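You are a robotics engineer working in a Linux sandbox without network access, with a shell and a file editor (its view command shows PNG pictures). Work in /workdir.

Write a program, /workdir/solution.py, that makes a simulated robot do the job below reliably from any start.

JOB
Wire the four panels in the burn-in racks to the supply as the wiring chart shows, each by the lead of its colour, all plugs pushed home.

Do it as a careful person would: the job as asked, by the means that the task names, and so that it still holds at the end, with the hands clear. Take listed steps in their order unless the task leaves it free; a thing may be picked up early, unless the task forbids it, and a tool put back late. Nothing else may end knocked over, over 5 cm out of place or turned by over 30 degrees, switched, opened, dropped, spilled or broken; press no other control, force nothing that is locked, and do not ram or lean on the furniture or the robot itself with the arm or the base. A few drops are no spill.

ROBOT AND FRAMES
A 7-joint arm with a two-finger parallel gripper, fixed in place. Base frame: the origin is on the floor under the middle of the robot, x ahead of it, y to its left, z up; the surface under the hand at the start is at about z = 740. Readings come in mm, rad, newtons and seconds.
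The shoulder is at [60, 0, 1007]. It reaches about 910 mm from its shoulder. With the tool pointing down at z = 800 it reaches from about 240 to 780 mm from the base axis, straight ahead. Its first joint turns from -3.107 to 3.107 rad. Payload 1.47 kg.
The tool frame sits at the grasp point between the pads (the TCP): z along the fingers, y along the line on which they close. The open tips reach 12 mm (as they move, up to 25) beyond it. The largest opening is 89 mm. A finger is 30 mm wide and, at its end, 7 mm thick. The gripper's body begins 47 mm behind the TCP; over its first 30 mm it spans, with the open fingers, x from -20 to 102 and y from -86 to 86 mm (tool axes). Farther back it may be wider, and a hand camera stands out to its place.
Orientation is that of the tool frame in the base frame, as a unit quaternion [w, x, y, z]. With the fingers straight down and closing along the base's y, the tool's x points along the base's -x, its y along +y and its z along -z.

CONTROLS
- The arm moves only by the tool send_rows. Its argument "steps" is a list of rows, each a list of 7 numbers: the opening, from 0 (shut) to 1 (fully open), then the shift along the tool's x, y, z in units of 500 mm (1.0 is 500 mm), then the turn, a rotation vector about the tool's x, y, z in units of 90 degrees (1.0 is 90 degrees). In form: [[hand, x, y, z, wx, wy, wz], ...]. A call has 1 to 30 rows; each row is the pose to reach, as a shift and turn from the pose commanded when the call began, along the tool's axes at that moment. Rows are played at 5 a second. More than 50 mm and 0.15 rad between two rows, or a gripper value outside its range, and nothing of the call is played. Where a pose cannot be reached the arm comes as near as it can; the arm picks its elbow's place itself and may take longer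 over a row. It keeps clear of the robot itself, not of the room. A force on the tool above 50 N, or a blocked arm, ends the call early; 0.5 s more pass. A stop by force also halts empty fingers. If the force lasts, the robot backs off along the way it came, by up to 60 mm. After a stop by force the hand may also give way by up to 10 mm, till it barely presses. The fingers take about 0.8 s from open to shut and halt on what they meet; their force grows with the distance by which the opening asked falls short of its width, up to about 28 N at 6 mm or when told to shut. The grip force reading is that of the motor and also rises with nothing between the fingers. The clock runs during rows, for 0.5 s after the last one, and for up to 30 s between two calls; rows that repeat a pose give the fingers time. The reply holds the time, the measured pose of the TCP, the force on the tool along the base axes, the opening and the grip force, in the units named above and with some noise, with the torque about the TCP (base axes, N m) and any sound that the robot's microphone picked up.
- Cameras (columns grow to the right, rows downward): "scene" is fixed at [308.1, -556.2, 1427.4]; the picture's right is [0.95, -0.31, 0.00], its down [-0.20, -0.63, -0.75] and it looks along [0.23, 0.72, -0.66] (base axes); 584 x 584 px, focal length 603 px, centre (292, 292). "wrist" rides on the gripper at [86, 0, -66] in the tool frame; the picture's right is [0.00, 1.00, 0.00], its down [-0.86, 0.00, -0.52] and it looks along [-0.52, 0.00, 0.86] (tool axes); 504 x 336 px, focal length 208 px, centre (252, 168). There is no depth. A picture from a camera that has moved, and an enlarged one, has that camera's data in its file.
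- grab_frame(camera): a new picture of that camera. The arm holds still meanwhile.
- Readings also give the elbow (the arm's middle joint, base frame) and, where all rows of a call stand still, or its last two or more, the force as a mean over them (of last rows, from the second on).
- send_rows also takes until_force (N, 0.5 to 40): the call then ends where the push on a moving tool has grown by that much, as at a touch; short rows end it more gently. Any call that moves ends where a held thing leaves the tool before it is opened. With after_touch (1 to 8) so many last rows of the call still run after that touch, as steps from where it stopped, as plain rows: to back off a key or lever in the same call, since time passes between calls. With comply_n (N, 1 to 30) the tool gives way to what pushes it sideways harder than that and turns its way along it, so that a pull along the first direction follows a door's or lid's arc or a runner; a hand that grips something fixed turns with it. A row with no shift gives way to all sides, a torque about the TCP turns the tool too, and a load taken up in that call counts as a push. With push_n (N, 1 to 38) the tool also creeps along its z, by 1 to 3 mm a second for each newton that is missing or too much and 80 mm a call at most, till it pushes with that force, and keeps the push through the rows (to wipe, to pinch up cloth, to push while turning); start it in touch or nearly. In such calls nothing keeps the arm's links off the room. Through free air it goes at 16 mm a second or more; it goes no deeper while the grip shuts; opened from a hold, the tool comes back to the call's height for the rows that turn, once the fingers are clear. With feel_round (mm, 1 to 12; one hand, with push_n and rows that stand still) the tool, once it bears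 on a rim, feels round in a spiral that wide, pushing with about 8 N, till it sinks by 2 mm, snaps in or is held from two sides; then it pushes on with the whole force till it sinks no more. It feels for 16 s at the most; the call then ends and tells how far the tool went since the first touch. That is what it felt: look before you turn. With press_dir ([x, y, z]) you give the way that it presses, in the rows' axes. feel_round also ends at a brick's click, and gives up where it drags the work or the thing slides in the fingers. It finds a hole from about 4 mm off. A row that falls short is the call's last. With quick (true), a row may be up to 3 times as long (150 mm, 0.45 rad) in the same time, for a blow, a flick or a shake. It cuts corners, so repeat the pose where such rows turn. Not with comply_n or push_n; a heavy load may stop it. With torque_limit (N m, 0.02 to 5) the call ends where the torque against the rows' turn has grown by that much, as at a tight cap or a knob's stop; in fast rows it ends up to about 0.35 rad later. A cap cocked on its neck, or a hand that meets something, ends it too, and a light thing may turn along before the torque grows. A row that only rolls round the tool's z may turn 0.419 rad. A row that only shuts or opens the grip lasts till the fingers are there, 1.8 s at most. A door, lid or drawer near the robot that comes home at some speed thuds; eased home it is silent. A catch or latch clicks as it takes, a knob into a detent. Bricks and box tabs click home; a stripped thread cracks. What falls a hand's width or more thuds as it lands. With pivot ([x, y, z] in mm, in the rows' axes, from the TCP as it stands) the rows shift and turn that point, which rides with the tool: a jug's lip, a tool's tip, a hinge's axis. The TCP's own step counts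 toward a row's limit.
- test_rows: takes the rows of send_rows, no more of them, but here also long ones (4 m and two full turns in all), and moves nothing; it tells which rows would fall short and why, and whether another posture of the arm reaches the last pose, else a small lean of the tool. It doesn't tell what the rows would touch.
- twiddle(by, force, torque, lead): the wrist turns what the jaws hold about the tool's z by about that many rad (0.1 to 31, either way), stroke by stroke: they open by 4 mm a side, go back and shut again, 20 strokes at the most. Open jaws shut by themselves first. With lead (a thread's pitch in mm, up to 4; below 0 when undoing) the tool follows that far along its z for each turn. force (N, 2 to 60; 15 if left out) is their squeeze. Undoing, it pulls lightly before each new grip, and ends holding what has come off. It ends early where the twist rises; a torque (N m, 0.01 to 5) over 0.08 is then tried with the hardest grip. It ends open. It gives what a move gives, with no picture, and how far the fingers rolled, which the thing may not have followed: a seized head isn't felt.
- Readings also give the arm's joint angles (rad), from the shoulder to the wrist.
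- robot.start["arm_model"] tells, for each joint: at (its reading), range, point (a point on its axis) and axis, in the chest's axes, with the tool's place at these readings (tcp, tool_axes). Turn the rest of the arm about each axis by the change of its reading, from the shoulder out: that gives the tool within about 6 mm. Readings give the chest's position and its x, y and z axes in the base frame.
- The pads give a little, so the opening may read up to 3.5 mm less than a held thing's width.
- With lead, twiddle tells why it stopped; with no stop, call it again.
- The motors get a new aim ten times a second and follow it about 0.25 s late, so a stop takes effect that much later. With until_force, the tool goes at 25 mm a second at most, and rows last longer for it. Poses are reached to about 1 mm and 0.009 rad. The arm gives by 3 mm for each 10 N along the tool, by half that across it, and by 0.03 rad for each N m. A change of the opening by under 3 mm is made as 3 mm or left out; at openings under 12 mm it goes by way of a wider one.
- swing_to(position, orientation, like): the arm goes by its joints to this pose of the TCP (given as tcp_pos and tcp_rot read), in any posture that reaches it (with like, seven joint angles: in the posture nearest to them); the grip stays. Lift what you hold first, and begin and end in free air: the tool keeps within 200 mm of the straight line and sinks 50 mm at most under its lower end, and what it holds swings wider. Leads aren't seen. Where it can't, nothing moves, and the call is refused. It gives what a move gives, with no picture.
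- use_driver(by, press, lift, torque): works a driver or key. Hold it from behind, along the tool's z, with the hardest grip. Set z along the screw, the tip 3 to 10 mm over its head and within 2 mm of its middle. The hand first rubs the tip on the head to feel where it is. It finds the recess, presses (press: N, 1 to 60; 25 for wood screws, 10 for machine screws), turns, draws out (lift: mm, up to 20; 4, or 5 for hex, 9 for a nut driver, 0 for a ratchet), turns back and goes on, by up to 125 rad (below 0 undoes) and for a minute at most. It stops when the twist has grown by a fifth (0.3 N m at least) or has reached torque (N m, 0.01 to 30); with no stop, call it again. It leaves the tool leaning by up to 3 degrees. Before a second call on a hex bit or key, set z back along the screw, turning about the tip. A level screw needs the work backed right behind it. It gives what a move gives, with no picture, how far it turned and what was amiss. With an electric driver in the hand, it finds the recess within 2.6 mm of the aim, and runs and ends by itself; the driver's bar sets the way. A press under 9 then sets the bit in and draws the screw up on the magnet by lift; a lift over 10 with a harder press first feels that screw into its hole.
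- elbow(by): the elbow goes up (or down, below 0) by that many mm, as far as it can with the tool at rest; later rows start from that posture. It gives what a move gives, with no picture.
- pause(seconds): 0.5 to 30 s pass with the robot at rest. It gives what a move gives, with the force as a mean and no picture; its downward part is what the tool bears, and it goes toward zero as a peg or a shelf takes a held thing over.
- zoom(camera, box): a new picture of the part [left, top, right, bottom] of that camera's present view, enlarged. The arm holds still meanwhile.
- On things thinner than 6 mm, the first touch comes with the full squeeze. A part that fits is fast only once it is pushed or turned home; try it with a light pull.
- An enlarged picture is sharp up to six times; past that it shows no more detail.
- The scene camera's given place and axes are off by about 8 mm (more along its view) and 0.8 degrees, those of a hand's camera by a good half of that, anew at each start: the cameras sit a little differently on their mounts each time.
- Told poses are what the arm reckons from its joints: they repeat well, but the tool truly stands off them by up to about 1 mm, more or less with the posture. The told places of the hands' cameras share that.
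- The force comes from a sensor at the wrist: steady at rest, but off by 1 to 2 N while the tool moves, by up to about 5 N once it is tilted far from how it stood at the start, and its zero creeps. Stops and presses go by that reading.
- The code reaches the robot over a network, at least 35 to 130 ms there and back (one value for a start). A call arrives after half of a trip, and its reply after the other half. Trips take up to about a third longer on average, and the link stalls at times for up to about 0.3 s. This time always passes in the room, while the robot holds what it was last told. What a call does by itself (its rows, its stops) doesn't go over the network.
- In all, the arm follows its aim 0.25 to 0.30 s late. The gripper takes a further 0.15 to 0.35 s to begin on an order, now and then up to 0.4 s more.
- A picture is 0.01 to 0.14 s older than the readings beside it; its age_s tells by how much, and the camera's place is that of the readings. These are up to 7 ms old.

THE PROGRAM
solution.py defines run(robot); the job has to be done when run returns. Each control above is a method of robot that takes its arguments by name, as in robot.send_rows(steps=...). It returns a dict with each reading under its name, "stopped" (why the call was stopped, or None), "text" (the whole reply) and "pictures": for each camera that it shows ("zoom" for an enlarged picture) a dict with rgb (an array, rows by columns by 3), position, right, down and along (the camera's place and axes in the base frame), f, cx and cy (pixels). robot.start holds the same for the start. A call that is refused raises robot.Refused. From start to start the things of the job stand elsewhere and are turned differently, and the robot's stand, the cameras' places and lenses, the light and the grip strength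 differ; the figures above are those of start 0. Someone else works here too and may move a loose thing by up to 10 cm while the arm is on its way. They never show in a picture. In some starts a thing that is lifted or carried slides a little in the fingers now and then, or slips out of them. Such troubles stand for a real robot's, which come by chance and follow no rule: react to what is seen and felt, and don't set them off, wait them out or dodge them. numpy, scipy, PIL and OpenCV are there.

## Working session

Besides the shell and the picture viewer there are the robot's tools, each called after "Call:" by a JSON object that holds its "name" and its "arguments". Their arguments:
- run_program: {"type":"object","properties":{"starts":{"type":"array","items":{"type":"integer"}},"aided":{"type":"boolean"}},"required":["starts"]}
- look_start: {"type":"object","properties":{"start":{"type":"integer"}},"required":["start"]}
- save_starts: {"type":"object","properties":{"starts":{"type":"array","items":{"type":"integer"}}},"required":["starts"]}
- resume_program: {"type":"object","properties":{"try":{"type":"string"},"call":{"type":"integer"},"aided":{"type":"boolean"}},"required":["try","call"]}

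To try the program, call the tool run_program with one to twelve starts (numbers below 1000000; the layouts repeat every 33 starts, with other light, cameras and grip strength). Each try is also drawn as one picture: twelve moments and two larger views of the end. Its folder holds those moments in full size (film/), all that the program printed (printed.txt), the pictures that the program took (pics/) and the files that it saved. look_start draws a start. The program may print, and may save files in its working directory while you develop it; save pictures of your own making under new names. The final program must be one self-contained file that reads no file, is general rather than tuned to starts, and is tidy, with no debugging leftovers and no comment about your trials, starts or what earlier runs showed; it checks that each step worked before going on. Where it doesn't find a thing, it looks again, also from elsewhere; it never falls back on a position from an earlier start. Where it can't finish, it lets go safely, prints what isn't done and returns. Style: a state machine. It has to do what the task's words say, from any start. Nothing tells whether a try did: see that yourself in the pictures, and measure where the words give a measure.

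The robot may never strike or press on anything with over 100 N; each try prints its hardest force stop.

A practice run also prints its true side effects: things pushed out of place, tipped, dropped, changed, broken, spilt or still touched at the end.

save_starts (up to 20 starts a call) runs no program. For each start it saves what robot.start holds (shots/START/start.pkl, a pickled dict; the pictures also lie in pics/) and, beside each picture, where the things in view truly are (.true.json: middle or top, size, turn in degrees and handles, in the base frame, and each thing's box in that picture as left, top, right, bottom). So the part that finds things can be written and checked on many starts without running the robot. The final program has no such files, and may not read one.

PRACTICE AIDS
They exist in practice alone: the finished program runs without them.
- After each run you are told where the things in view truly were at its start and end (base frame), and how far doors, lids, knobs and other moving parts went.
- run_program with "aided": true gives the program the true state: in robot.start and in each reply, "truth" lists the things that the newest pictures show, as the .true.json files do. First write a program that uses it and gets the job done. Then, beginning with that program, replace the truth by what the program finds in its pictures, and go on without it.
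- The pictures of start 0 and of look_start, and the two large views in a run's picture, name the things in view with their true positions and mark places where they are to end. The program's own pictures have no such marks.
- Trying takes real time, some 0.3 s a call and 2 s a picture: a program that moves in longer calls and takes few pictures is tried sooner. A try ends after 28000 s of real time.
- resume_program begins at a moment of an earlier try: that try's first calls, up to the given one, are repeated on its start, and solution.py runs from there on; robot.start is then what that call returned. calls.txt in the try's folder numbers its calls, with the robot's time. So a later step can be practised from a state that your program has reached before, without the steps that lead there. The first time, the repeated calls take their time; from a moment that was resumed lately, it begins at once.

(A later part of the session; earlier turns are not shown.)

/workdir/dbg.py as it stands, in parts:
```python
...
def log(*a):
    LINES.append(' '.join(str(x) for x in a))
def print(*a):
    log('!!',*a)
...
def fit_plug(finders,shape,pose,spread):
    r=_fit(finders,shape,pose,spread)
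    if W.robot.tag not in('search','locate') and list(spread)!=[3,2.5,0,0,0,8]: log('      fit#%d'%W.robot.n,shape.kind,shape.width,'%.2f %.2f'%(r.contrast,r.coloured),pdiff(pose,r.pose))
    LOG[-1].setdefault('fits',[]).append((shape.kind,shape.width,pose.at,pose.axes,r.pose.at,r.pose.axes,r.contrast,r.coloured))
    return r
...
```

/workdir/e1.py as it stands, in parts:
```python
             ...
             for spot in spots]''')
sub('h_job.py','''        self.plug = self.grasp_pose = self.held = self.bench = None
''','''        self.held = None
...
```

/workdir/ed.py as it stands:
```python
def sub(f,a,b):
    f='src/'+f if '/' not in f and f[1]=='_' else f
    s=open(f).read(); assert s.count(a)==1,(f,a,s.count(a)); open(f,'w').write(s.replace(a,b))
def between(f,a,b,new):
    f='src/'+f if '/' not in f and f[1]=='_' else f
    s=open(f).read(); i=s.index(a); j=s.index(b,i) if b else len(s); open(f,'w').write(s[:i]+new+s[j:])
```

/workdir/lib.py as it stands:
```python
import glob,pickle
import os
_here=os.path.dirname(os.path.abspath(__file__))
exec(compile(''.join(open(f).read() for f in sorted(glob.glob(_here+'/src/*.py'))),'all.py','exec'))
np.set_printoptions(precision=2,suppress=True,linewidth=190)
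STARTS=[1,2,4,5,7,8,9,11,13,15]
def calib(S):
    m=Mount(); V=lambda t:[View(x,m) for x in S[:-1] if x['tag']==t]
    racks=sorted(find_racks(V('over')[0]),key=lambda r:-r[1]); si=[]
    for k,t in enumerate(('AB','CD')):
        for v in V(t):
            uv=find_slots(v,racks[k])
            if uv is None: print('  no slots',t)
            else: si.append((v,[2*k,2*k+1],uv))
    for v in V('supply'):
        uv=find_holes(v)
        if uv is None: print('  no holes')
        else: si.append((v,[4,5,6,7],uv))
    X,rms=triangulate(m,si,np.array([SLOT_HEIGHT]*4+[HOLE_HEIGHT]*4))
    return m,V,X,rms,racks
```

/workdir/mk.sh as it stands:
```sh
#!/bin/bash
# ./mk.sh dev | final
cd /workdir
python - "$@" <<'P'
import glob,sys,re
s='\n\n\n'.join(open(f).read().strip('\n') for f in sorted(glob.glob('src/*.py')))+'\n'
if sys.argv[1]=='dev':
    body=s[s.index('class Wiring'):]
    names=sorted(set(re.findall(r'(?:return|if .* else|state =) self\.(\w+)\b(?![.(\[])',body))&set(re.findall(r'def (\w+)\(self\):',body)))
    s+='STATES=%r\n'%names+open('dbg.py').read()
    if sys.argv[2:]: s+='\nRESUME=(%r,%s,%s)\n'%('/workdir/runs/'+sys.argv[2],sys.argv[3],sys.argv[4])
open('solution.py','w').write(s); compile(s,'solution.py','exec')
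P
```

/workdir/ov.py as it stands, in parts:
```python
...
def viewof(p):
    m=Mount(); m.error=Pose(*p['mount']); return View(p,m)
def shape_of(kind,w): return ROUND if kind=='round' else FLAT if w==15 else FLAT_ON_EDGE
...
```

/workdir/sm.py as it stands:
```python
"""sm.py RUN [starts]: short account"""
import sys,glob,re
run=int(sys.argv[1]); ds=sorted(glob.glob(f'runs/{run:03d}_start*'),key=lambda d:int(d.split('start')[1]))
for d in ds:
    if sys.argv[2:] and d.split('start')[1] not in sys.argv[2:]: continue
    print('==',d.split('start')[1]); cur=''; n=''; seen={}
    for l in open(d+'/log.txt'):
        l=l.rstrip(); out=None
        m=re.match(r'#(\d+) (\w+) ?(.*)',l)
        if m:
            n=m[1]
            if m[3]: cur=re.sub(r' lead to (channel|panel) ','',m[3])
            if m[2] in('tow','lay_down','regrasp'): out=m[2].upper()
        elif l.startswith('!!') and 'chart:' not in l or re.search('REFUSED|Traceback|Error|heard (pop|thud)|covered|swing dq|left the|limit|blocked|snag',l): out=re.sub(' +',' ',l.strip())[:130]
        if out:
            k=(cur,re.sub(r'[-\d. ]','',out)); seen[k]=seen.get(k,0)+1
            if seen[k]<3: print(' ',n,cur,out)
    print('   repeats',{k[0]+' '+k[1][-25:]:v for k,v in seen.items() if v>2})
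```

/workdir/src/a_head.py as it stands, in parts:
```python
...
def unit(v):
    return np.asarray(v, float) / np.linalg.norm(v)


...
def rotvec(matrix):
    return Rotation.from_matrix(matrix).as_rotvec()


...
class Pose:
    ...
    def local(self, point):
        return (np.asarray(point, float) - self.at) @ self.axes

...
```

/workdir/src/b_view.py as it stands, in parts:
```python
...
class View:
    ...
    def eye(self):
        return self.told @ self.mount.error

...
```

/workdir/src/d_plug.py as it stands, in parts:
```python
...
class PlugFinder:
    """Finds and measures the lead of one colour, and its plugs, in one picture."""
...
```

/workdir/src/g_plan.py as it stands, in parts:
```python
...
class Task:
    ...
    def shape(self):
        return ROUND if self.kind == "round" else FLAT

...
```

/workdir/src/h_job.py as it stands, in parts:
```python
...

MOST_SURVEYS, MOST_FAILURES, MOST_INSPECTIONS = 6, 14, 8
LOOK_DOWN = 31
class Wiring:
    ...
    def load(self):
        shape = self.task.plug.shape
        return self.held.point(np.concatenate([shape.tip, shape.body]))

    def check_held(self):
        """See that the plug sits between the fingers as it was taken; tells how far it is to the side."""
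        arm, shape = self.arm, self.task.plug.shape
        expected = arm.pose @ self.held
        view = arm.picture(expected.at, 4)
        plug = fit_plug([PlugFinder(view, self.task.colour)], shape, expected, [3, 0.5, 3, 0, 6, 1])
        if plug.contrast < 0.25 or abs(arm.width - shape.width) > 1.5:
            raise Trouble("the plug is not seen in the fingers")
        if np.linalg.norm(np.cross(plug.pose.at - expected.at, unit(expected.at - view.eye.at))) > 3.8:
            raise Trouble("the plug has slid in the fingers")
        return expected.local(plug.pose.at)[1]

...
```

View /workdir/v/a.png

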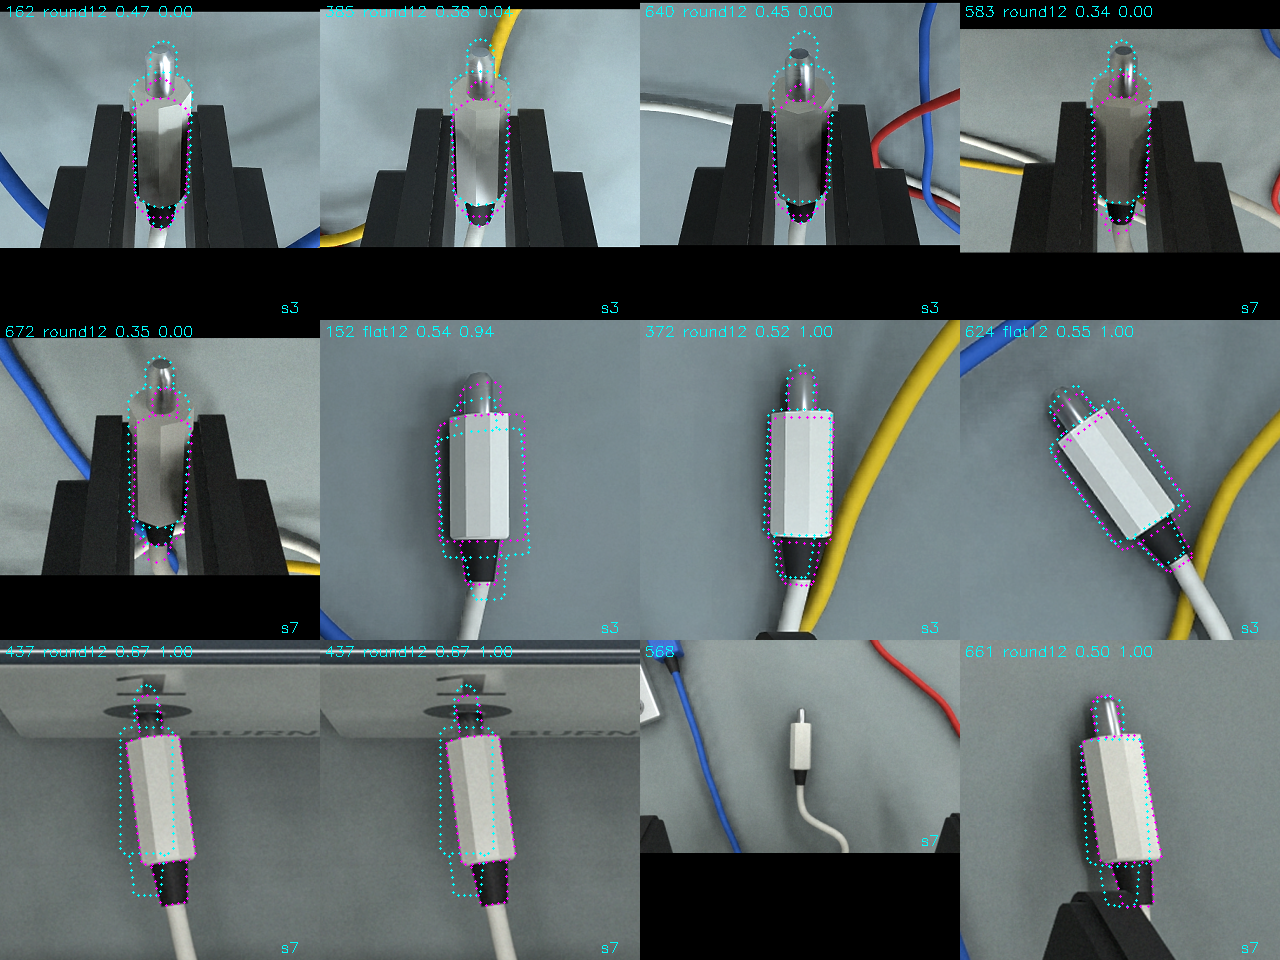

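```bash
cd /workdir && cat > t31.py <<'E'
from ov import *
import pickle
data=[]
for d in sorted(glob.glob('runs/02[789]_start*')+glob.glob('runs/03?_start*')):
    L=pickle.load(open(d+'/log.pkl','rb'))
    for p in L:
        if p['tag'] in('grasp','carry') and p.get('held') and p.get('fits') and p['w']<20:
            f=p['fits'][0]; col=p['task'].split()[0]; t=p['truth'].get('%s %s plug'%(f[0],col))
            data.append((d[5:],{k:v for k,v in p.items() if k!='truth'},col,t and t['centre']))
pickle.dump(data,open('held.pkl','wb')); print(len(data))
E
python t31.py; cat > t32.py <<'E'
from ov import *
from multiprocessing import Pool
np.set_printoptions(precision=1,suppress=True)
data=pickle.load(open('held.pkl','rb'))
def job(i):
    d,p,col,t=data[i]; f=p['fits'][0]; sh=shape_of(f[0],f[1]); E=Pose(f[2],f[3]); v=viewof(p); F=PlugFinder(v,col)
    ray=unit(E.at-v.eye.at); perp=lambda x: np.linalg.norm(np.cross(x-E.at,ray))
    tight=fit_plug([F],sh,E,[0.7,0.5,0.7,0,1.5,1]); loose=fit_plug([F],sh,E,[3,0.5,3,0,6,1])
    return d,p['n'],col,f[0],E.local(t) if t else np.full(3,np.nan),perp(np.array(t)) if t else -1,tight.contrast,perp(tight.pose.at),loose.contrast,perp(loose.pose.at),np.degrees(rotvec(E.axes.T@loose.pose.axes))[1]
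with Pool(8) as P: R=P.map(job,range(len(data)))
pickle.dump(R,open('heldR.pkl','wb'))
for r in R:
    if r[5]>2.6 or r[9]>2.8 or r[6]<0.3: print('%s %d %s %s true %s %.1f | tight %.2f %.1f | loose %.2f %.1f pitch %.0f'%r)
print(len(R), np.percentile([r[6] for r in R],[1,5,25,50]))
E
nproc; python t32.py
```

```text
403
2
027_start0 89 white round true [-0.  -0.7  0.6] 0.8 | tight 0.41 0.6 | loose 0.35 2.9 pitch 6
027_start0 616 blue flat true [-2.8  0.5 -0.7] 2.6 | tight 0.36 0.2 | loose 0.41 0.8 pitch -3
027_start11 94 white round true [ 0.1 -0.8 -0.3] 0.9 | tight 0.44 0.4 | loose 0.33 6.7 pitch 1
027_start11 211 red round true [ 0.2  0.2 -0.6] 0.6 | tight 0.47 0.5 | loose 0.44 2.9 pitch -7
027_start11 279 white flat true [-2.6 -0.2 -0.3] 2.7 | tight 0.35 1.1 | loose 0.36 0.9 pitch -5
027_start2 279 blue flat true [-3.4 -0.8  0.3] 3.5 | tight 0.50 1.9 | loose 0.49 1.4 pitch 0
027_start5 89 white round true [ 0.5  0.3 -0.5] 0.8 | tight 0.39 0.5 | loose 0.31 3.7 pitch -8
027_start8 275 white round true [ 1.2  0.6 -0.5] 1.4 | tight 0.31 1.7 | loose 0.36 5.3 pitch -14
027_start9 121 red round true [-0.4 -0.   0.6] 0.7 | tight 0.45 0.6 | loose 0.41 4.1 pitch 8
027_start9 189 yellow flat true [ -3.7  -0.9 -11. ] 6.2 | tight 0.31 3.6 | loose 0.48 4.9 pitch -9
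027_start9 194 yellow flat true [ -4.2   0.8 -10.2] 6.5 | tight 0.36 4.0 | loose 0.49 5.7 pitch -12
028_start0 226 white flat true [-2.8 -0.5  0.2] 2.8 | tight 0.45 0.8 | loose 0.46 0.8 pitch 5
028_start11 241 red flat true [-3.6  0.1 -9.8] 5.4 | tight 0.39 5.1 | loose 0.53 4.5 pitch -8
028_start2 142 white flat true [ 0.1 -0.2  0.2] 0.2 | tight 0.29 1.5 | loose 0.30 2.0 pitch -3
028_start9 68 yellow flat true [-3.4  1.  -0.8] 3.6 | tight 0.48 1.6 | loose 0.49 1.6 pitch -1
028_start9 268 white flat true [-2.8 -0.  -1.5] 2.7 | tight 0.39 1.0 | loose 0.43 1.3 pitch -3
028_start9 558 red round true [-0.5 -0.8  0.2] 1.0 | tight 0.48 0.7 | loose 0.39 3.1 pitch -8
029_start0 124 white round true [-0.5 -0.7 -0.1] 0.8 | tight 0.41 0.8 | loose 0.36 3.1 pitch 6
029_start0 128 white round true [-1.4  0.   0. ] 1.1 | tight 0.38 0.5 | loose 0.37 2.9 pitch -9
029_start0 200 yellow flat true [-2.4  1.3  0.1] 2.7 | tight 0.43 0.3 | loose 0.44 0.2 pitch 0
029_start0 278 white flat true [-1.4  0.1  1.3] 0.9 | tight 0.38 1.9 | loose 0.43 4.0 pitch 8
029_start11 127 white round true [ 0.1 -0.4 -0.1] 0.4 | tight 0.39 0.7 | loose 0.36 5.0 pitch -5
029_start13 134 white round true [0.1 0.  0.3] 0.1 | tight 0.43 0.3 | loose 0.36 3.7 pitch -10
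029_start13 138 white round true [ 0.1  0.8 -0.2] 0.9 | tight 0.39 0.7 | loose 0.40 3.0 pitch -9
029_start2 122 white round true [-0.8  0.5 -0.3] 0.6 | tight 0.29 0.5 | loose 0.29 2.1 pitch 3
029_start2 272 white flat true [-0.5 -0.1 -0.3] 0.6 | tight 0.30 0.8 | loose 0.35 1.7 pitch -1
029_start2 318 blue flat true [-2.9 -0.7 -0.9] 3.0 | tight 0.39 0.6 | loose 0.36 0.7 pitch 0
029_start8 302 yellow round true [1.2 0.1 1.9] 0.4 | tight 0.33 0.8 | loose 0.42 8.5 pitch -7
029_start9 196 yellow flat true [-2.9 -0.7  0.2] 2.9 | tight 0.39 0.6 | loose 0.44 0.6 pitch -3
029_start9 201 yellow flat true [-3.3  0.6 -0.2] 3.3 | tight 0.41 1.3 | loose 0.43 1.2 pitch -7
029_start9 343 red flat true [ 1.4 -0.1 -1.4] 0.9 | tight 0.41 3.5 | loose 0.45 4.3 pitch -5
030_start3 100 blue round true [0.1 0.5 0.9] 0.7 | tight 0.47 1.0 | loose 0.43 3.2 pitch -10
030_start3 162 white round true [ 0.3  1.2 -0.5] 1.3 | tight 0.47 0.4 | loose 0.47 4.1 pitch -10
030_start3 385 white round true [-0.2 -0.3 -0.3] 0.3 | tight 0.41 0.4 | loose 0.38 4.5 pitch -13
030_start3 640 white round true [-1.8  0.8 -1.3] 1.0 | tight 0.45 1.7 | loose 0.45 5.5 pitch -14
030_start3 730 white round true [ 3.   1.4 -1.2] 3.4 | tight 0.27 1.9 | loose 0.35 1.7 pitch -10
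030_start3 930 white round true [-0.4  0.3 -1.4] 0.6 | tight 0.29 1.6 | loose 0.28 1.4 pitch 2
030_start7 580 white round true [-1.7 -0.4 -0.3] 1.1 | tight 0.37 0.3 | loose 0.34 3.3 pitch -9
030_start7 583 white round true [-1.6  0.4 -1.3] 0.5 | tight 0.41 0.7 | loose 0.34 4.8 pitch -4
030_start7 672 white round true [-1.3 -1.3 -0. ] 1.6 | tight 0.40 0.5 | loose 0.35 4.6 pitch 2
030_start7 736 white round true [-1.4  1.8 -0.9] 1.9 | tight 0.44 1.2 | loose 0.39 3.7 pitch -10
403 [0.3 0.3 0.4 0.4]
```

```bash
cd /workdir && cat > e2.py <<'E'
from ed import *
sub('h_job.py','''        plug = fit_plug([PlugFinder(view, self.task.colour)], shape, expected, [3, 0.5, 3, 0, 6, 1])
''','''        finders = [PlugFinder(view, self.task.colour)]
        plug, slid = (fit_plug(finders, shape, expected, [far, 0.5, far, 0, 2 * far, 1]) for far in (0.7, 3))
        if slid.contrast > plug.contrast + 0.1:
            plug = slid
''')
sub('h_job.py','''if plug.contrast < 0.25 or abs(arm.width - shape.width) > 1.5:''','''if plug.contrast < 0.23 or abs(arm.width - shape.width) > 1.5:''')
sub('h_job.py','MOST_INSPECTIONS = 6, 14, 8','MOST_INSPECTIONS = 6, 24, 8')
E
python e2.py && ./mk.sh dev
```

```text
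(no output)
```

Call:
{"name": "run_program", "arguments": {"starts": [1,5,6,8,10,14,15,16,17,18,19,36], "aided": true}}

```text
start 1: the program ran to its end; ended at 574 s after 418 calls; force stops 0; side effects: none; picture: runs/031_start1/film.png
truly, at the start (base frame, mm): red test lead middle [425.0, 108.0, 742.0]; flat red plug middle [464.0, -150.0, 746.0], turned -97.0 degrees; round red plug middle [386.0, 368.0, 746.0], turned 10.0 degrees; yellow test lead middle [495.0, 115.0, 742.0]; flat yellow plug middle [495.0, 376.0, 746.0], turned -136.0 degrees; round yellow plug middle [495.0, -147.0, 746.0], turned 1.0 degrees; blue test lead middle [558.0, -59.0, 742.0]; flat blue plug middle [498.0, -312.0, 746.0], turned -102.0 degrees; round blue plug middle [623.0, 195.0, 746.0], turned -12.0 degrees; white test lead middle [557.0, 95.0, 743.0]; flat white plug middle [567.0, 356.0, 746.0], turned -131.0 degrees; round white plug middle [554.0, -167.0, 746.0], turned -22.0 degrees
truly, at the end (base frame, mm): red test lead middle [565.0, -114.0, 794.0]; flat red plug middle [685.0, -175.0, 789.0], turned 90.0 degrees; round red plug middle [642.0, 8.0, 780.0], turned -87.0 degrees; yellow test lead middle [606.0, 257.0, 780.0]; flat yellow plug middle [685.0, 435.0, 789.0], turned 91.0 degrees; round yellow plug middle [642.0, 56.0, 780.0], turned 96.0 degrees; blue test lead middle [593.0, -88.0, 787.0]; flat blue plug middle [685.0, -257.0, 789.0], turned 90.0 degrees; round blue plug middle [642.0, 104.0, 780.0], turned -89.0 degrees; white test lead middle [618.0, 249.0, 776.0]; flat white plug middle [686.0, 353.0, 789.0], turned 90.0 degrees; round white plug middle [642.0, 152.0, 780.0], turned 75.0 degrees
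done 8 fails [0, 1, 0, 0, 0, 0, 0, 0] calls 418 clock 573.7 cpu 30

start 5: the program ran to its end; ended at 481 s after 370 calls; force stops 0; side effects: none; picture: runs/031_start5/film.png
truly, at the start (base frame, mm): red test lead middle [560.0, 0.0, 742.0]; flat red plug middle [601.0, -254.0, 746.0], turned -89.0 degrees; round red plug middle [496.0, 252.0, 746.0], turned 11.0 degrees; yellow test lead middle [506.0, 132.0, 742.0]; flat yellow plug middle [467.0, 389.0, 746.0], turned -116.0 degrees; round yellow plug middle [551.0, -125.0, 746.0], turned 6.0 degrees; blue test lead middle [583.0, 19.0, 744.0]; flat blue plug middle [485.0, -215.0, 746.0], turned 151.0 degrees; round blue plug middle [625.0, 266.0, 746.0], turned 6.0 degrees; white test lead middle [584.0, 189.0, 742.0]; flat white plug middle [558.0, 448.0, 746.0], turned -96.0 degrees; round white plug middle [611.0, -71.0, 746.0], turned 8.0 degrees; terminal block middle [563.0, -518.0, 764.0], turned -90.0 degrees; striped relay middle [615.0, -516.0, 764.0], turned -90.0 degrees; heat sink middle [667.0, -520.0, 775.0], turned -90.0 degrees; pink kitting pad middle [615.0, -568.0, 749.0], turned -90.0 degrees
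truly, at the end (base frame, mm): red test lead middle [650.0, 34.0, 801.0]; flat red plug middle [735.0, -124.0, 789.0], turned 89.0 degrees; round red plug middle [692.0, 58.0, 780.0], turned -86.0 degrees; yellow test lead middle [653.0, 287.0, 804.0]; flat yellow plug middle [735.0, 485.0, 789.0], turned 88.0 degrees; round yellow plug middle [692.0, 106.0, 780.0], turned 97.0 degrees; blue test lead middle [655.0, -14.0, 801.0]; flat blue plug middle [735.0, -207.0, 789.0], turned 90.0 degrees; round blue plug middle [692.0, 154.0, 780.0], turned 79.0 degrees; white test lead middle [633.0, 260.0, 795.0]; flat white plug middle [735.0, 403.0, 789.0], turned 91.0 degrees; round white plug middle [692.0, 202.0, 780.0], turned 96.0 degrees
done 8 fails [0, 0, 0, 0, 0, 0, 0, 0] calls 370 clock 480.8 cpu 28

start 6: the program ran to its end; ended at 535 s after 388 calls; force stops 1, the hardest at 50 N; side effects: none; picture: runs/031_start6/film.png
truly, at the start (base frame, mm): red test lead middle [442.0, 45.0, 742.0]; flat red plug middle [486.0, -212.0, 746.0], turned -96.0 degrees; round red plug middle [398.0, 304.0, 746.0], turned 11.0 degrees; yellow test lead middle [465.0, 211.0, 742.0]; flat yellow plug middle [427.0, 469.0, 746.0], turned -135.0 degrees; round yellow plug middle [504.0, -48.0, 746.0], turned 10.0 degrees; blue test lead middle [533.0, 98.0, 742.0]; flat blue plug middle [538.0, -163.0, 746.0], turned -152.0 degrees; round blue plug middle [523.0, 360.0, 746.0], turned 5.0 degrees; white test lead middle [559.0, 248.0, 742.0]; flat white plug middle [515.0, 505.0, 746.0], turned -92.0 degrees; round white plug middle [603.0, -11.0, 746.0], turned 12.0 degrees
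truly, at the end (base frame, mm): red test lead middle [569.0, -69.0, 786.0]; flat red plug middle [685.0, -125.0, 789.0], turned 90.0 degrees; round red plug middle [642.0, 58.0, 780.0], turned -85.0 degrees; yellow test lead middle [606.0, 300.0, 792.0]; flat yellow plug middle [685.0, 486.0, 789.0], turned 91.0 degrees; round yellow plug middle [642.0, 106.0, 780.0], turned 94.0 degrees; blue test lead middle [613.0, -9.0, 787.0]; flat blue plug middle [685.0, -206.0, 789.0], turned 91.0 degrees; round blue plug middle [642.0, 154.0, 780.0], turned -81.0 degrees; white test lead middle [588.0, 259.0, 783.0]; flat white plug middle [685.0, 403.0, 789.0], turned 91.0 degrees; round white plug middle [642.0, 202.0, 780.0], turned 89.0 degrees
done 8 fails [0, 0, 0, 0, 0, 0, 0, 0] calls 388 clock 534.6 cpu 27

start 8: the program ran to its end; ended at 698 s after 491 calls; force stops 0; side effects: none; picture: runs/031_start8/film.png
truly, at the start (base frame, mm): red test lead middle [461.0, 91.0, 742.0]; flat red plug middle [478.0, -169.0, 746.0], turned -102.0 degrees; round red plug middle [443.0, 353.0, 746.0], turned 6.0 degrees; yellow test lead middle [555.0, 288.0, 743.0]; flat yellow plug middle [497.0, 541.0, 746.0], turned -76.0 degrees; round yellow plug middle [614.0, 33.0, 746.0], turned 13.0 degrees; blue test lead middle [563.0, 44.0, 743.0]; flat blue plug middle [542.0, -216.0, 746.0], turned -116.0 degrees; round blue plug middle [585.0, 305.0, 746.0], turned -1.0 degrees; white test lead middle [559.0, 172.0, 743.0]; flat white plug middle [565.0, 431.0, 746.0], turned -122.0 degrees; round white plug middle [563.0, -89.0, 746.0], turned -14.0 degrees; wiring chart middle [885.0, 120.0, 908.0], turned -91.0 degrees
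truly, at the end (base frame, mm): red test lead middle [580.0, 13.0, 813.0]; flat red plug middle [685.0, -124.0, 789.0], turned -90.0 degrees; round red plug middle [642.0, 58.0, 780.0], turned -89.0 degrees; yellow test lead middle [605.0, 300.0, 793.0]; flat yellow plug middle [685.0, 485.0, 789.0], turned 90.0 degrees; round yellow plug middle [641.0, 106.0, 780.0], turned -91.0 degrees; blue test lead middle [592.0, -34.0, 793.0]; flat blue plug middle [685.0, -206.0, 789.0], turned 89.0 degrees; round blue plug middle [642.0, 154.0, 780.0], turned -93.0 degrees; white test lead middle [598.0, 240.0, 807.0]; flat white plug middle [685.0, 403.0, 789.0], turned -90.0 degrees; round white plug middle [642.0, 202.0, 780.0], turned -89.0 degrees
done 8 fails [1, 0, 3, 0, 0, 0, 0, 0] calls 491 clock 697.7 cpu 37

start 10: the program ran to its end; ended at 563 s after 415 calls; force stops 0; side effects: none; picture: runs/031_start10/film.png
truly, at the start (base frame, mm): red test lead middle [434.0, 170.0, 742.0]; flat red plug middle [451.0, -90.0, 746.0], turned -102.0 degrees; round red plug middle [416.0, 432.0, 746.0], turned 6.0 degrees; yellow test lead middle [532.0, 227.0, 744.0]; flat yellow plug middle [483.0, 483.0, 746.0], turned -127.0 degrees; round yellow plug middle [581.0, -29.0, 746.0], turned -4.0 degrees; blue test lead middle [559.0, 47.0, 742.0]; flat blue plug middle [534.0, -211.0, 746.0], turned -104.0 degrees; round blue plug middle [582.0, 307.0, 746.0], turned -4.0 degrees; white test lead middle [535.0, 162.0, 743.0]; flat white plug middle [538.0, 422.0, 746.0], turned -60.0 degrees; round white plug middle [556.0, -94.0, 746.0], turned -7.0 degrees
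truly, at the end (base frame, mm): red test lead middle [567.0, -63.0, 784.0]; flat red plug middle [685.0, -125.0, 789.0], turned 89.0 degrees; round red plug middle [642.0, 58.0, 780.0], turned -76.0 degrees; yellow test lead middle [602.0, 304.0, 787.0]; flat yellow plug middle [685.0, 485.0, 789.0], turned 91.0 degrees; round yellow plug middle [642.0, 106.0, 780.0], turned 97.0 degrees; blue test lead middle [596.0, -36.0, 785.0]; flat blue plug middle [685.0, -206.0, 789.0], turned 89.0 degrees; round blue plug middle [642.0, 154.0, 780.0], turned -86.0 degrees; white test lead middle [565.0, 321.0, 782.0]; flat white plug middle [685.0, 404.0, 789.0], turned 89.0 degrees; round white plug middle [642.0, 202.0, 779.0], turned 97.0 degrees
done 8 fails [0, 0, 0, 0, 0, 0, 0, 0] calls 415 clock 563.1 cpu 27

start 14: the program ran to its end; ended at 830 s after 598 calls; force stops 0; side effects: none; picture: runs/031_start14/film.png
truly, at the start (base frame, mm): red test lead middle [549.0, 11.0, 744.0]; flat red plug middle [537.0, -247.0, 746.0], turned -90.0 degrees; round red plug middle [587.0, 265.0, 746.0], turned 168.0 degrees; yellow test lead middle [573.0, 269.0, 743.0]; flat yellow plug middle [533.0, 526.0, 746.0], turned -149.0 degrees; round yellow plug middle [594.0, 13.0, 746.0], turned -14.0 degrees; blue test lead middle [511.0, 56.0, 742.0]; flat blue plug middle [495.0, -204.0, 746.0], turned -128.0 degrees; round blue plug middle [526.0, 318.0, 746.0], turned -2.0 degrees; white test lead middle [537.0, 159.0, 742.0]; flat white plug middle [533.0, 420.0, 746.0], turned -96.0 degrees; round white plug middle [542.0, -103.0, 746.0], turned 4.0 degrees
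truly, at the end (base frame, mm): red test lead middle [594.0, 13.0, 792.0]; flat red plug middle [685.0, -125.0, 789.0], turned 90.0 degrees; round red plug middle [642.0, 58.0, 780.0], turned 111.0 degrees; yellow test lead middle [607.0, 292.0, 805.0]; flat yellow plug middle [685.0, 485.0, 789.0], turned 91.0 degrees; round yellow plug middle [642.0, 105.0, 779.0], turned 98.0 degrees; blue test lead middle [600.0, -30.0, 787.0]; flat blue plug middle [685.0, -207.0, 789.0], turned 89.0 degrees; round blue plug middle [642.0, 153.0, 779.0], turned 73.0 degrees; white test lead middle [594.0, 250.0, 792.0]; flat white plug middle [685.0, 403.0, 789.0], turned 91.0 degrees; round white plug middle [642.0, 201.0, 780.0], turned 101.0 degrees
done 8 fails [1, 1, 0, 0, 0, 0, 1, 3] calls 598 clock 830.1 cpu 44

start 15: the program ran to its end; ended at 518 s after 397 calls; force stops 0; side effects: none; picture: runs/031_start15/film.png
truly, at the start (base frame, mm): red test lead middle [417.0, 111.0, 742.0]; flat red plug middle [399.0, -149.0, 746.0], turned -110.0 degrees; round red plug middle [436.0, 373.0, 746.0], turned -2.0 degrees; yellow test lead middle [564.0, 165.0, 742.0]; flat yellow plug middle [509.0, 420.0, 746.0], turned -131.0 degrees; round yellow plug middle [618.0, -92.0, 746.0], turned 13.0 degrees; blue test lead middle [488.0, 85.0, 742.0]; flat blue plug middle [498.0, -175.0, 746.0], turned -124.0 degrees; round blue plug middle [477.0, 347.0, 746.0], turned 4.0 degrees; white test lead middle [530.0, 70.0, 742.0]; flat white plug middle [510.0, 330.0, 746.0], turned -115.0 degrees; round white plug middle [550.0, -191.0, 746.0], turned 6.0 degrees
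truly, at the end (base frame, mm): red test lead middle [564.0, -110.0, 798.0]; flat red plug middle [685.0, -175.0, 789.0], turned 90.0 degrees; round red plug middle [642.0, 8.0, 780.0], turned -90.0 degrees; yellow test lead middle [603.0, 256.0, 787.0]; flat yellow plug middle [685.0, 435.0, 789.0], turned 91.0 degrees; round yellow plug middle [642.0, 56.0, 780.0], turned 92.0 degrees; blue test lead middle [602.0, -68.0, 791.0]; flat blue plug middle [685.0, -257.0, 789.0], turned 90.0 degrees; round blue plug middle [642.0, 104.0, 780.0], turned -84.0 degrees; white test lead middle [583.0, 220.0, 781.0]; flat white plug middle [685.0, 353.0, 789.0], turned 91.0 degrees; round white plug middle [642.0, 152.0, 780.0], turned 90.0 degrees
done 8 fails [0, 0, 0, 0, 0, 0, 0, 1] calls 397 clock 517.7 cpu 28

start 16: the program ran to its end; ended at 723 s after 533 calls; force stops 0; side effects: none; picture: runs/031_start16/film.png
truly, at the start (base frame, mm): red test lead middle [467.0, 59.0, 742.0]; flat red plug middle [474.0, -202.0, 746.0], turned -104.0 degrees; round red plug middle [460.0, 321.0, 746.0], turned 3.0 degrees; yellow test lead middle [506.0, 167.0, 742.0]; flat yellow plug middle [510.0, 428.0, 746.0], turned -144.0 degrees; round yellow plug middle [503.0, -95.0, 746.0], turned 1.0 degrees; blue test lead middle [574.0, -3.0, 743.0]; flat blue plug middle [511.0, -255.0, 746.0], turned -160.0 degrees; round blue plug middle [631.0, 253.0, 746.0], turned -5.0 degrees; white test lead middle [574.0, 240.0, 742.0]; flat white plug middle [556.0, 500.0, 746.0], turned -110.0 degrees; round white plug middle [594.0, -21.0, 746.0], turned 4.0 degrees
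truly, at the end (base frame, mm): red test lead middle [600.0, 27.0, 798.0]; flat red plug middle [685.0, -124.0, 789.0], turned 89.0 degrees; round red plug middle [642.0, 58.0, 780.0], turned -102.0 degrees; yellow test lead middle [607.0, 290.0, 807.0]; flat yellow plug middle [685.0, 485.0, 789.0], turned 91.0 degrees; round yellow plug middle [642.0, 106.0, 779.0], turned 122.0 degrees; blue test lead middle [618.0, -15.0, 786.0]; flat blue plug middle [685.0, -207.0, 789.0], turned 90.0 degrees; round blue plug middle [642.0, 154.0, 780.0], turned -90.0 degrees; white test lead middle [591.0, 255.0, 791.0]; flat white plug middle [685.0, 403.0, 790.0], turned 90.0 degrees; round white plug middle [641.0, 201.0, 780.0], turned 98.0 degrees
done 8 fails [0, 3, 0, 1, 0, 1, 0, 0] calls 533 clock 723.1 cpu 39

start 17: the program ran to its end; ended at 634 s after 463 calls; force stops 0; side effects: none; picture: runs/031_start17/film.png
truly, at the start (base frame, mm): red test lead middle [418.0, 75.0, 742.0]; flat red plug middle [423.0, -186.0, 746.0], turned -105.0 degrees; round red plug middle [413.0, 337.0, 746.0], turned 3.0 degrees; yellow test lead middle [546.0, 254.0, 743.0]; flat yellow plug middle [507.0, 512.0, 746.0], turned -160.0 degrees; round yellow plug middle [583.0, -5.0, 746.0], turned 7.0 degrees; blue test lead middle [578.0, 34.0, 742.0]; flat blue plug middle [522.0, -220.0, 746.0], turned -114.0 degrees; round blue plug middle [635.0, 290.0, 746.0], turned -11.0 degrees; white test lead middle [554.0, 140.0, 743.0]; flat white plug middle [561.0, 398.0, 746.0], turned -178.0 degrees; round white plug middle [550.0, -122.0, 746.0], turned -18.0 degrees
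truly, at the end (base frame, mm): red test lead middle [569.0, -70.0, 785.0]; flat red plug middle [685.0, -125.0, 789.0], turned 90.0 degrees; round red plug middle [642.0, 58.0, 780.0], turned -78.0 degrees; yellow test lead middle [598.0, 309.0, 780.0]; flat yellow plug middle [685.0, 485.0, 789.0], turned 91.0 degrees; round yellow plug middle [642.0, 107.0, 780.0], turned 90.0 degrees; blue test lead middle [600.0, -39.0, 779.0]; flat blue plug middle [684.0, -209.0, 790.0], turned 90.0 degrees; round blue plug middle [642.0, 154.0, 780.0], turned -84.0 degrees; white test lead middle [580.0, 307.0, 775.0]; flat white plug middle [685.0, 404.0, 789.0], turned 91.0 degrees; round white plug middle [642.0, 202.0, 780.0], turned -6.0 degrees
done 8 fails [0, 0, 0, 0, 0, 1, 0, 1] calls 463 clock 633.8 cpu 32

start 18: the program ran to its end; ended at 598 s after 433 calls; force stops 0; side effects: none; picture: runs/031_start18/film.png
truly, at the start (base frame, mm): red test lead middle [483.0, 11.0, 743.0]; flat red plug middle [529.0, -245.0, 746.0], turned -82.0 degrees; round red plug middle [432.0, 268.0, 746.0], turned 12.0 degrees; yellow test lead middle [549.0, 241.0, 742.0]; flat yellow plug middle [517.0, 499.0, 746.0], turned -167.0 degrees; round yellow plug middle [581.0, -19.0, 746.0], turned 9.0 degrees; blue test lead middle [492.0, 82.0, 742.0]; flat blue plug middle [474.0, -170.0, 746.0], turned -112.0 degrees; round blue plug middle [506.0, 339.0, 746.0], turned -2.0 degrees; white test lead middle [520.0, 150.0, 743.0]; flat white plug middle [544.0, 409.0, 746.0], turned -91.0 degrees; round white plug middle [489.0, -108.0, 746.0], turned 1.0 degrees
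truly, at the end (base frame, mm): red test lead middle [589.0, 22.0, 795.0]; flat red plug middle [685.0, -125.0, 789.0], turned 89.0 degrees; round red plug middle [642.0, 58.0, 780.0], turned -88.0 degrees; yellow test lead middle [597.0, 302.0, 789.0]; flat yellow plug middle [685.0, 485.0, 789.0], turned 91.0 degrees; round yellow plug middle [642.0, 106.0, 780.0], turned 103.0 degrees; blue test lead middle [601.0, -19.0, 799.0]; flat blue plug middle [685.0, -207.0, 789.0], turned 89.0 degrees; round blue plug middle [642.0, 154.0, 780.0], turned -85.0 degrees; white test lead middle [583.0, 267.0, 786.0]; flat white plug middle [686.0, 403.0, 789.0], turned 90.0 degrees; round white plug middle [642.0, 202.0, 780.0], turned 98.0 degrees
done 8 fails [0, 0, 0, 0, 0, 1, 0, 0] calls 433 clock 597.7 cpu 30

start 19: the program ran to its end; ended at 998 s after 704 calls; force stops 2, the hardest at 50 N; side effects: none; picture: runs/031_start19/film.png
truly, at the start (base frame, mm): red test lead middle [446.0, 52.0, 742.0]; flat red plug middle [428.0, -208.0, 746.0], turned -134.0 degrees; round red plug middle [428.0, 310.0, 746.0], turned 21.0 degrees; yellow test lead middle [480.0, 183.0, 742.0]; flat yellow plug middle [475.0, 444.0, 746.0], turned -113.0 degrees; round yellow plug middle [486.0, -79.0, 746.0], turned 3.0 degrees; blue test lead middle [539.0, 30.0, 743.0]; flat blue plug middle [500.0, -228.0, 746.0], turned -152.0 degrees; round blue plug middle [579.0, 289.0, 747.0], turned -44.0 degrees; white test lead middle [564.0, 264.0, 742.0]; flat white plug middle [532.0, 523.0, 746.0], turned -102.0 degrees; round white plug middle [596.0, 4.0, 746.0], turned 9.0 degrees
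truly, at the end (base frame, mm): red test lead middle [570.0, -71.0, 786.0]; flat red plug middle [685.0, -125.0, 789.0], turned 90.0 degrees; round red plug middle [642.0, 58.0, 780.0], turned -75.0 degrees; yellow test lead middle [603.0, 309.0, 781.0]; flat yellow plug middle [685.0, 485.0, 789.0], turned 92.0 degrees; round yellow plug middle [642.0, 107.0, 780.0], turned 97.0 degrees; blue test lead middle [595.0, -38.0, 787.0]; flat blue plug middle [685.0, -206.0, 789.0], turned 90.0 degrees; round blue plug middle [642.0, 154.0, 779.0], turned -68.0 degrees; white test lead middle [580.0, 302.0, 775.0]; flat white plug middle [685.0, 404.0, 789.0], turned 91.0 degrees; round white plug middle [642.0, 202.0, 780.0], turned -89.0 degrees
done 8 fails [0, 0, 3, 0, 0, 7, 0, 0] calls 704 clock 998.0 cpu 53

start 36: the program ran to its end; ended at 606 s after 437 calls; force stops 0; side effects: none; picture: runs/031_start36/film.png
truly, at the start (base frame, mm): red test lead middle [438.0, 209.0, 742.0]; flat red plug middle [437.0, -52.0, 746.0], turned -94.0 degrees; round red plug middle [439.0, 471.0, 746.0], turned 3.0 degrees; yellow test lead middle [447.0, 118.0, 743.0]; flat yellow plug middle [395.0, 370.0, 746.0], turned -75.0 degrees; round yellow plug middle [466.0, -143.0, 746.0], turned 5.0 degrees; blue test lead middle [550.0, 79.0, 742.0]; flat blue plug middle [522.0, -180.0, 746.0], turned -113.0 degrees; round blue plug middle [578.0, 339.0, 746.0], turned -35.0 degrees; white test lead middle [568.0, 326.0, 742.0]; flat white plug middle [515.0, 581.0, 746.0], turned -95.0 degrees; round white plug middle [622.0, 69.0, 746.0], turned 14.0 degrees
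truly, at the end (base frame, mm): red test lead middle [590.0, 71.0, 817.0]; flat red plug middle [686.0, -74.0, 789.0], turned -90.0 degrees; round red plug middle [642.0, 108.0, 780.0], turned -76.0 degrees; yellow test lead middle [623.0, 333.0, 824.0]; flat yellow plug middle [685.0, 535.0, 789.0], turned 90.0 degrees; round yellow plug middle [642.0, 156.0, 780.0], turned 86.0 degrees; blue test lead middle [594.0, 11.0, 790.0]; flat blue plug middle [686.0, -157.0, 789.0], turned 90.0 degrees; round blue plug middle [642.0, 204.0, 780.0], turned -83.0 degrees; white test lead middle [568.0, 370.0, 780.0]; flat white plug middle [685.0, 454.0, 789.0], turned -90.0 degrees; round white plug middle [642.0, 252.0, 780.0], turned 90.0 degrees
done 8 fails [0, 0, 1, 0, 0, 0, 0, 0] calls 437 clock 605.6 cpu 31
```

```bash
cd /workdir; cp -r src old/src_031; python sm.py 31 | cut -c1-150; grep -A22 'locate blue lead to panel' runs/031_start17/log.txt | cut -c1-150; grep '   out' runs/031_start17/log.txt; cat runs/031_start17/printed.txt | tail -20
```

```text
== 1
  84 blue2 TOW
  377 redC #398 swing dq [-0.5 -0. 0.5 0. -0. 0. -0. ] [ 0.4 0. -0.9 2.4 -2. -0.4 1.8]
   repeats {}
== 5
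   repeats {}
== 6
  292 blueD #303 heard snap stopped in row 1: the force on the tool passed its limit at 50 N (the readings are from after the stop); the comma
  360 redC #381 swing dq [-0.3 -0. 0.3 0. 0. 0. -0. ] [-0.2 0. -0.3 2.6 -1.3 -0.6 1.1]
   repeats {}
== 8
  50 yellow3 TOW
  145 white1 !! grasp: the fingers closed to 0.0 mm
  197 white1 !! grasp: the fingers closed to 0.0 mm
  214 white1 TOW
  214 white1 !! tow: the lead does not come freely
   repeats {}
== 10
  368 redC #394 swing dq [-0.4 0. 0.4 0. 0. -0. -0. ] [-0.4 -0. -0.4 2.7 -0.4 0.3 -0.3]
  368 redC #395 swing dq [-0.6 0. 0.6 -0. 0. -0. -0. ] [-0.2 -0. -0.6 2.5 -1.8 0.2 1.2]
   repeats {'redC #swingdq[][]': 3}
== 14
  57 yellow3 LAY_DOWN
  110 blue2 LAY_DOWN
  339 blueD !! insert: the plug did not snap in; it stayed -2.4 mm short
  375 blueD LAY_DOWN
  449 redC LAY_DOWN
  481 redC #482 heard thud [-0.4, 0.1, 0.5]
  481 redC #483 heard None the held thing left the tool; the commanded pose is now the measured one [-0.8, -0.1, 0.6]
  481 redC #483 swing dq [-0. -0. -0. 0.1 -0.2 -0. 0.9] [ 0. 0.4 -0. 2. -1. 1.3 1.5]
  481 redC !! carry: a move ended early: the held thing left the tool; the commanded pose is now the measured one
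  498 redC TOW
  563 redC #585 swing dq [-0.6 0. 0.6 0. 0.1 -0. -0.1] [ 0.2 -0. -0.7 2.5 -2.1 -0.4 1.8]
   repeats {'redC #swingdq[][]': 3}
== 15
  321 redC LAY_DOWN
  370 redC #391 swing dq [-0.5 -0. 0.5 0. 0. 0. -0. ] [ 0.3 0. -0.9 2.4 -2. -0.4 1.8]
   repeats {}
== 16
  80 blue2 TOW
  80 blue2 !! tow: something is under the fingers
  139 blue2 TOW
  139 blue2 !! tow: the lead does not come freely
  159 red4 covered
  165 red4 TOW
  347 whiteB LAY_DOWN
  505 redC #527 swing dq [-0.7 0. 0.6 0. 0. -0. -0. ] [ 0.2 -0. -0.7 2.5 -2.1 -0.4 1.9]
   repeats {'blue2 TOW': 3}
== 17
  239 whiteB LAY_DOWN
  376 redC LAY_DOWN
  429 redC #456 swing dq [-0.3 0. 0.4 -0. 0. -0. -0. ] [-0.4 -0. -0.4 2.7 -0.4 0.3 -0.3]
  429 redC #457 swing dq [-0.6 0. 0.6 -0. 0. -0. -0. ] [-0.2 -0. -0.6 2.5 -1.8 0.2 1.2]
   repeats {}
== 18
  256 whiteB LAY_DOWN
  405 redC #426 swing dq [-0.3 -0. 0.3 0. 0. 0. -0. ] [-0.1 0. -0.4 2.6 -1.3 -0.6 1.1]
  405 redC #427 swing dq [-0.7 0. 0.7 0. 0. -0. -0. ] [ 0.2 -0. -0.7 2.5 -2.1 -0.4 1.8]
   repeats {}
== 19
  109 white1 #113 heard None stopped in row 2: the force on the tool passed its limit at 50 N (the readings are from after the stop); the comma
  109 white1 !! grasp: a move ended early: stopped in row 2: the force on the tool passed its limit at 50 N (the readings are from after the st
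  155 white1 #159 heard None stopped in row 2: the force on the tool passed its limit at 50 N (the readings are from after the stop); the comma
  155 white1 !! grasp: a move ended early: stopped in row 2: the force on the tool passed its limit at 50 N (the readings are from after the st
  168 white1 TOW
  287 whiteB !! grasp: the plug has moved
  358 whiteB #359 heard thud the held thing left the tool; the commanded pose is now the measured one [0.5, -0.7, -1.3]
  358 whiteB !! carry: a move ended early: the held thing left the tool; the commanded pose is now the measured one
  431 whiteB TOW
  480 whiteB TOW
  531 whiteB !! insert: the plug did not snap in; it stayed 7.5 mm short
  554 whiteB LAY_DOWN
  618 whiteB !! carry: the plug has slid in the fingers
  623 whiteB LAY_DOWN
   repeats {'whiteB TOW': 3}
== 36
  120 white1 TOW
  387 redC #416 swing dq [ 0.4 0. -0.4 0. 0. -0. -0. ] [-0.4 0. -0.2 2.6 0.8 0.6 -1.5]
   repeats {}
#307 locate blue lead to panel D
   at [ 529.9 -186.8  746. ] yaw -107 ([530.0, -186.0, 746.0], 176.0) 15.0 tilt 55
#314 grasp 
      fit#318 flat 15.0 0.48 1.00 [ 0. -0. -0.] [-0. -0. -0.]
      shut 15.0 tips 1.3
      fit#323 flat 15.0 0.45 1.00 [ 0.3  0.6 -2. ] [-0.   0.6  0.5]
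      fit#323 flat 15.0 0.44 1.00 [ 0.7  0.5 -3.4] [ 0.  -0.5  0.3]
   width 15.3
#323 carry 
      fit#328 flat 15.0 0.39 1.00 [-0.3  0.1 -1.1] [ 0.  -0.2 -0.9]
      fit#328 flat 15.0 0.48 1.00 [ 0.4  0.  -6.1] [ -0.  -10.5  -0.4]
      block 0.2
#330 insert 
      press [-3.   0.  -1.4] [-0.3  0.1 -0.4] []
      #344 ['the tool went since the first touch: [-0.1, 0.2, 0.7]'] [-0.1  0.8 -0.1  1.5 -0.7  0.9 -1.2]
      felt [-3.7  0.8 -1. ] [ 3.3  0.1 -1.1] []
      press2 [2.8 0.9 0.3] [ 3.3  0.3 -1.3] ['snap']
#357 release 
#359 locate red lead to panel C
   at [ 423.7 -187.   746. ] yaw -88 ([423.0, -186.0, 746.0], -131.0) 15.0 tilt None
#368 grasp 
      fit#372 flat 15.0 0.48 1.00 [0.2 0.1 0. ] [0.  0.  0.1]
      shut 15.3 tips 1.4
   out yellow lead to channel 3 -0.012416892318162544 [642.0, 107.0, 780.0]
   out blue lead to channel 2 -0.5076002657151019 [642.0, 154.0, 780.0]
   out white lead to channel 1 -0.2804224353035508 [642.0, 202.0, 780.0]
   out red lead to channel 4 0.5079406187094048 [642.0, 58.0, 780.0]
   out yellow lead to panel A -0.6275923027500312 [685.0, 485.0, 789.0]
   out white lead to panel B -0.5626480131239758 [685.0, 404.0, 789.0]
   out blue lead to panel D -2.0084361888782496 [684.0, -209.0, 790.0]
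   out red lead to panel C -0.37622339730887683 [685.0, -125.0, 789.0]
done 8 fails [0, 0, 0, 0, 0, 1, 0, 1] calls 463 clock 633.8 cpu 32
```

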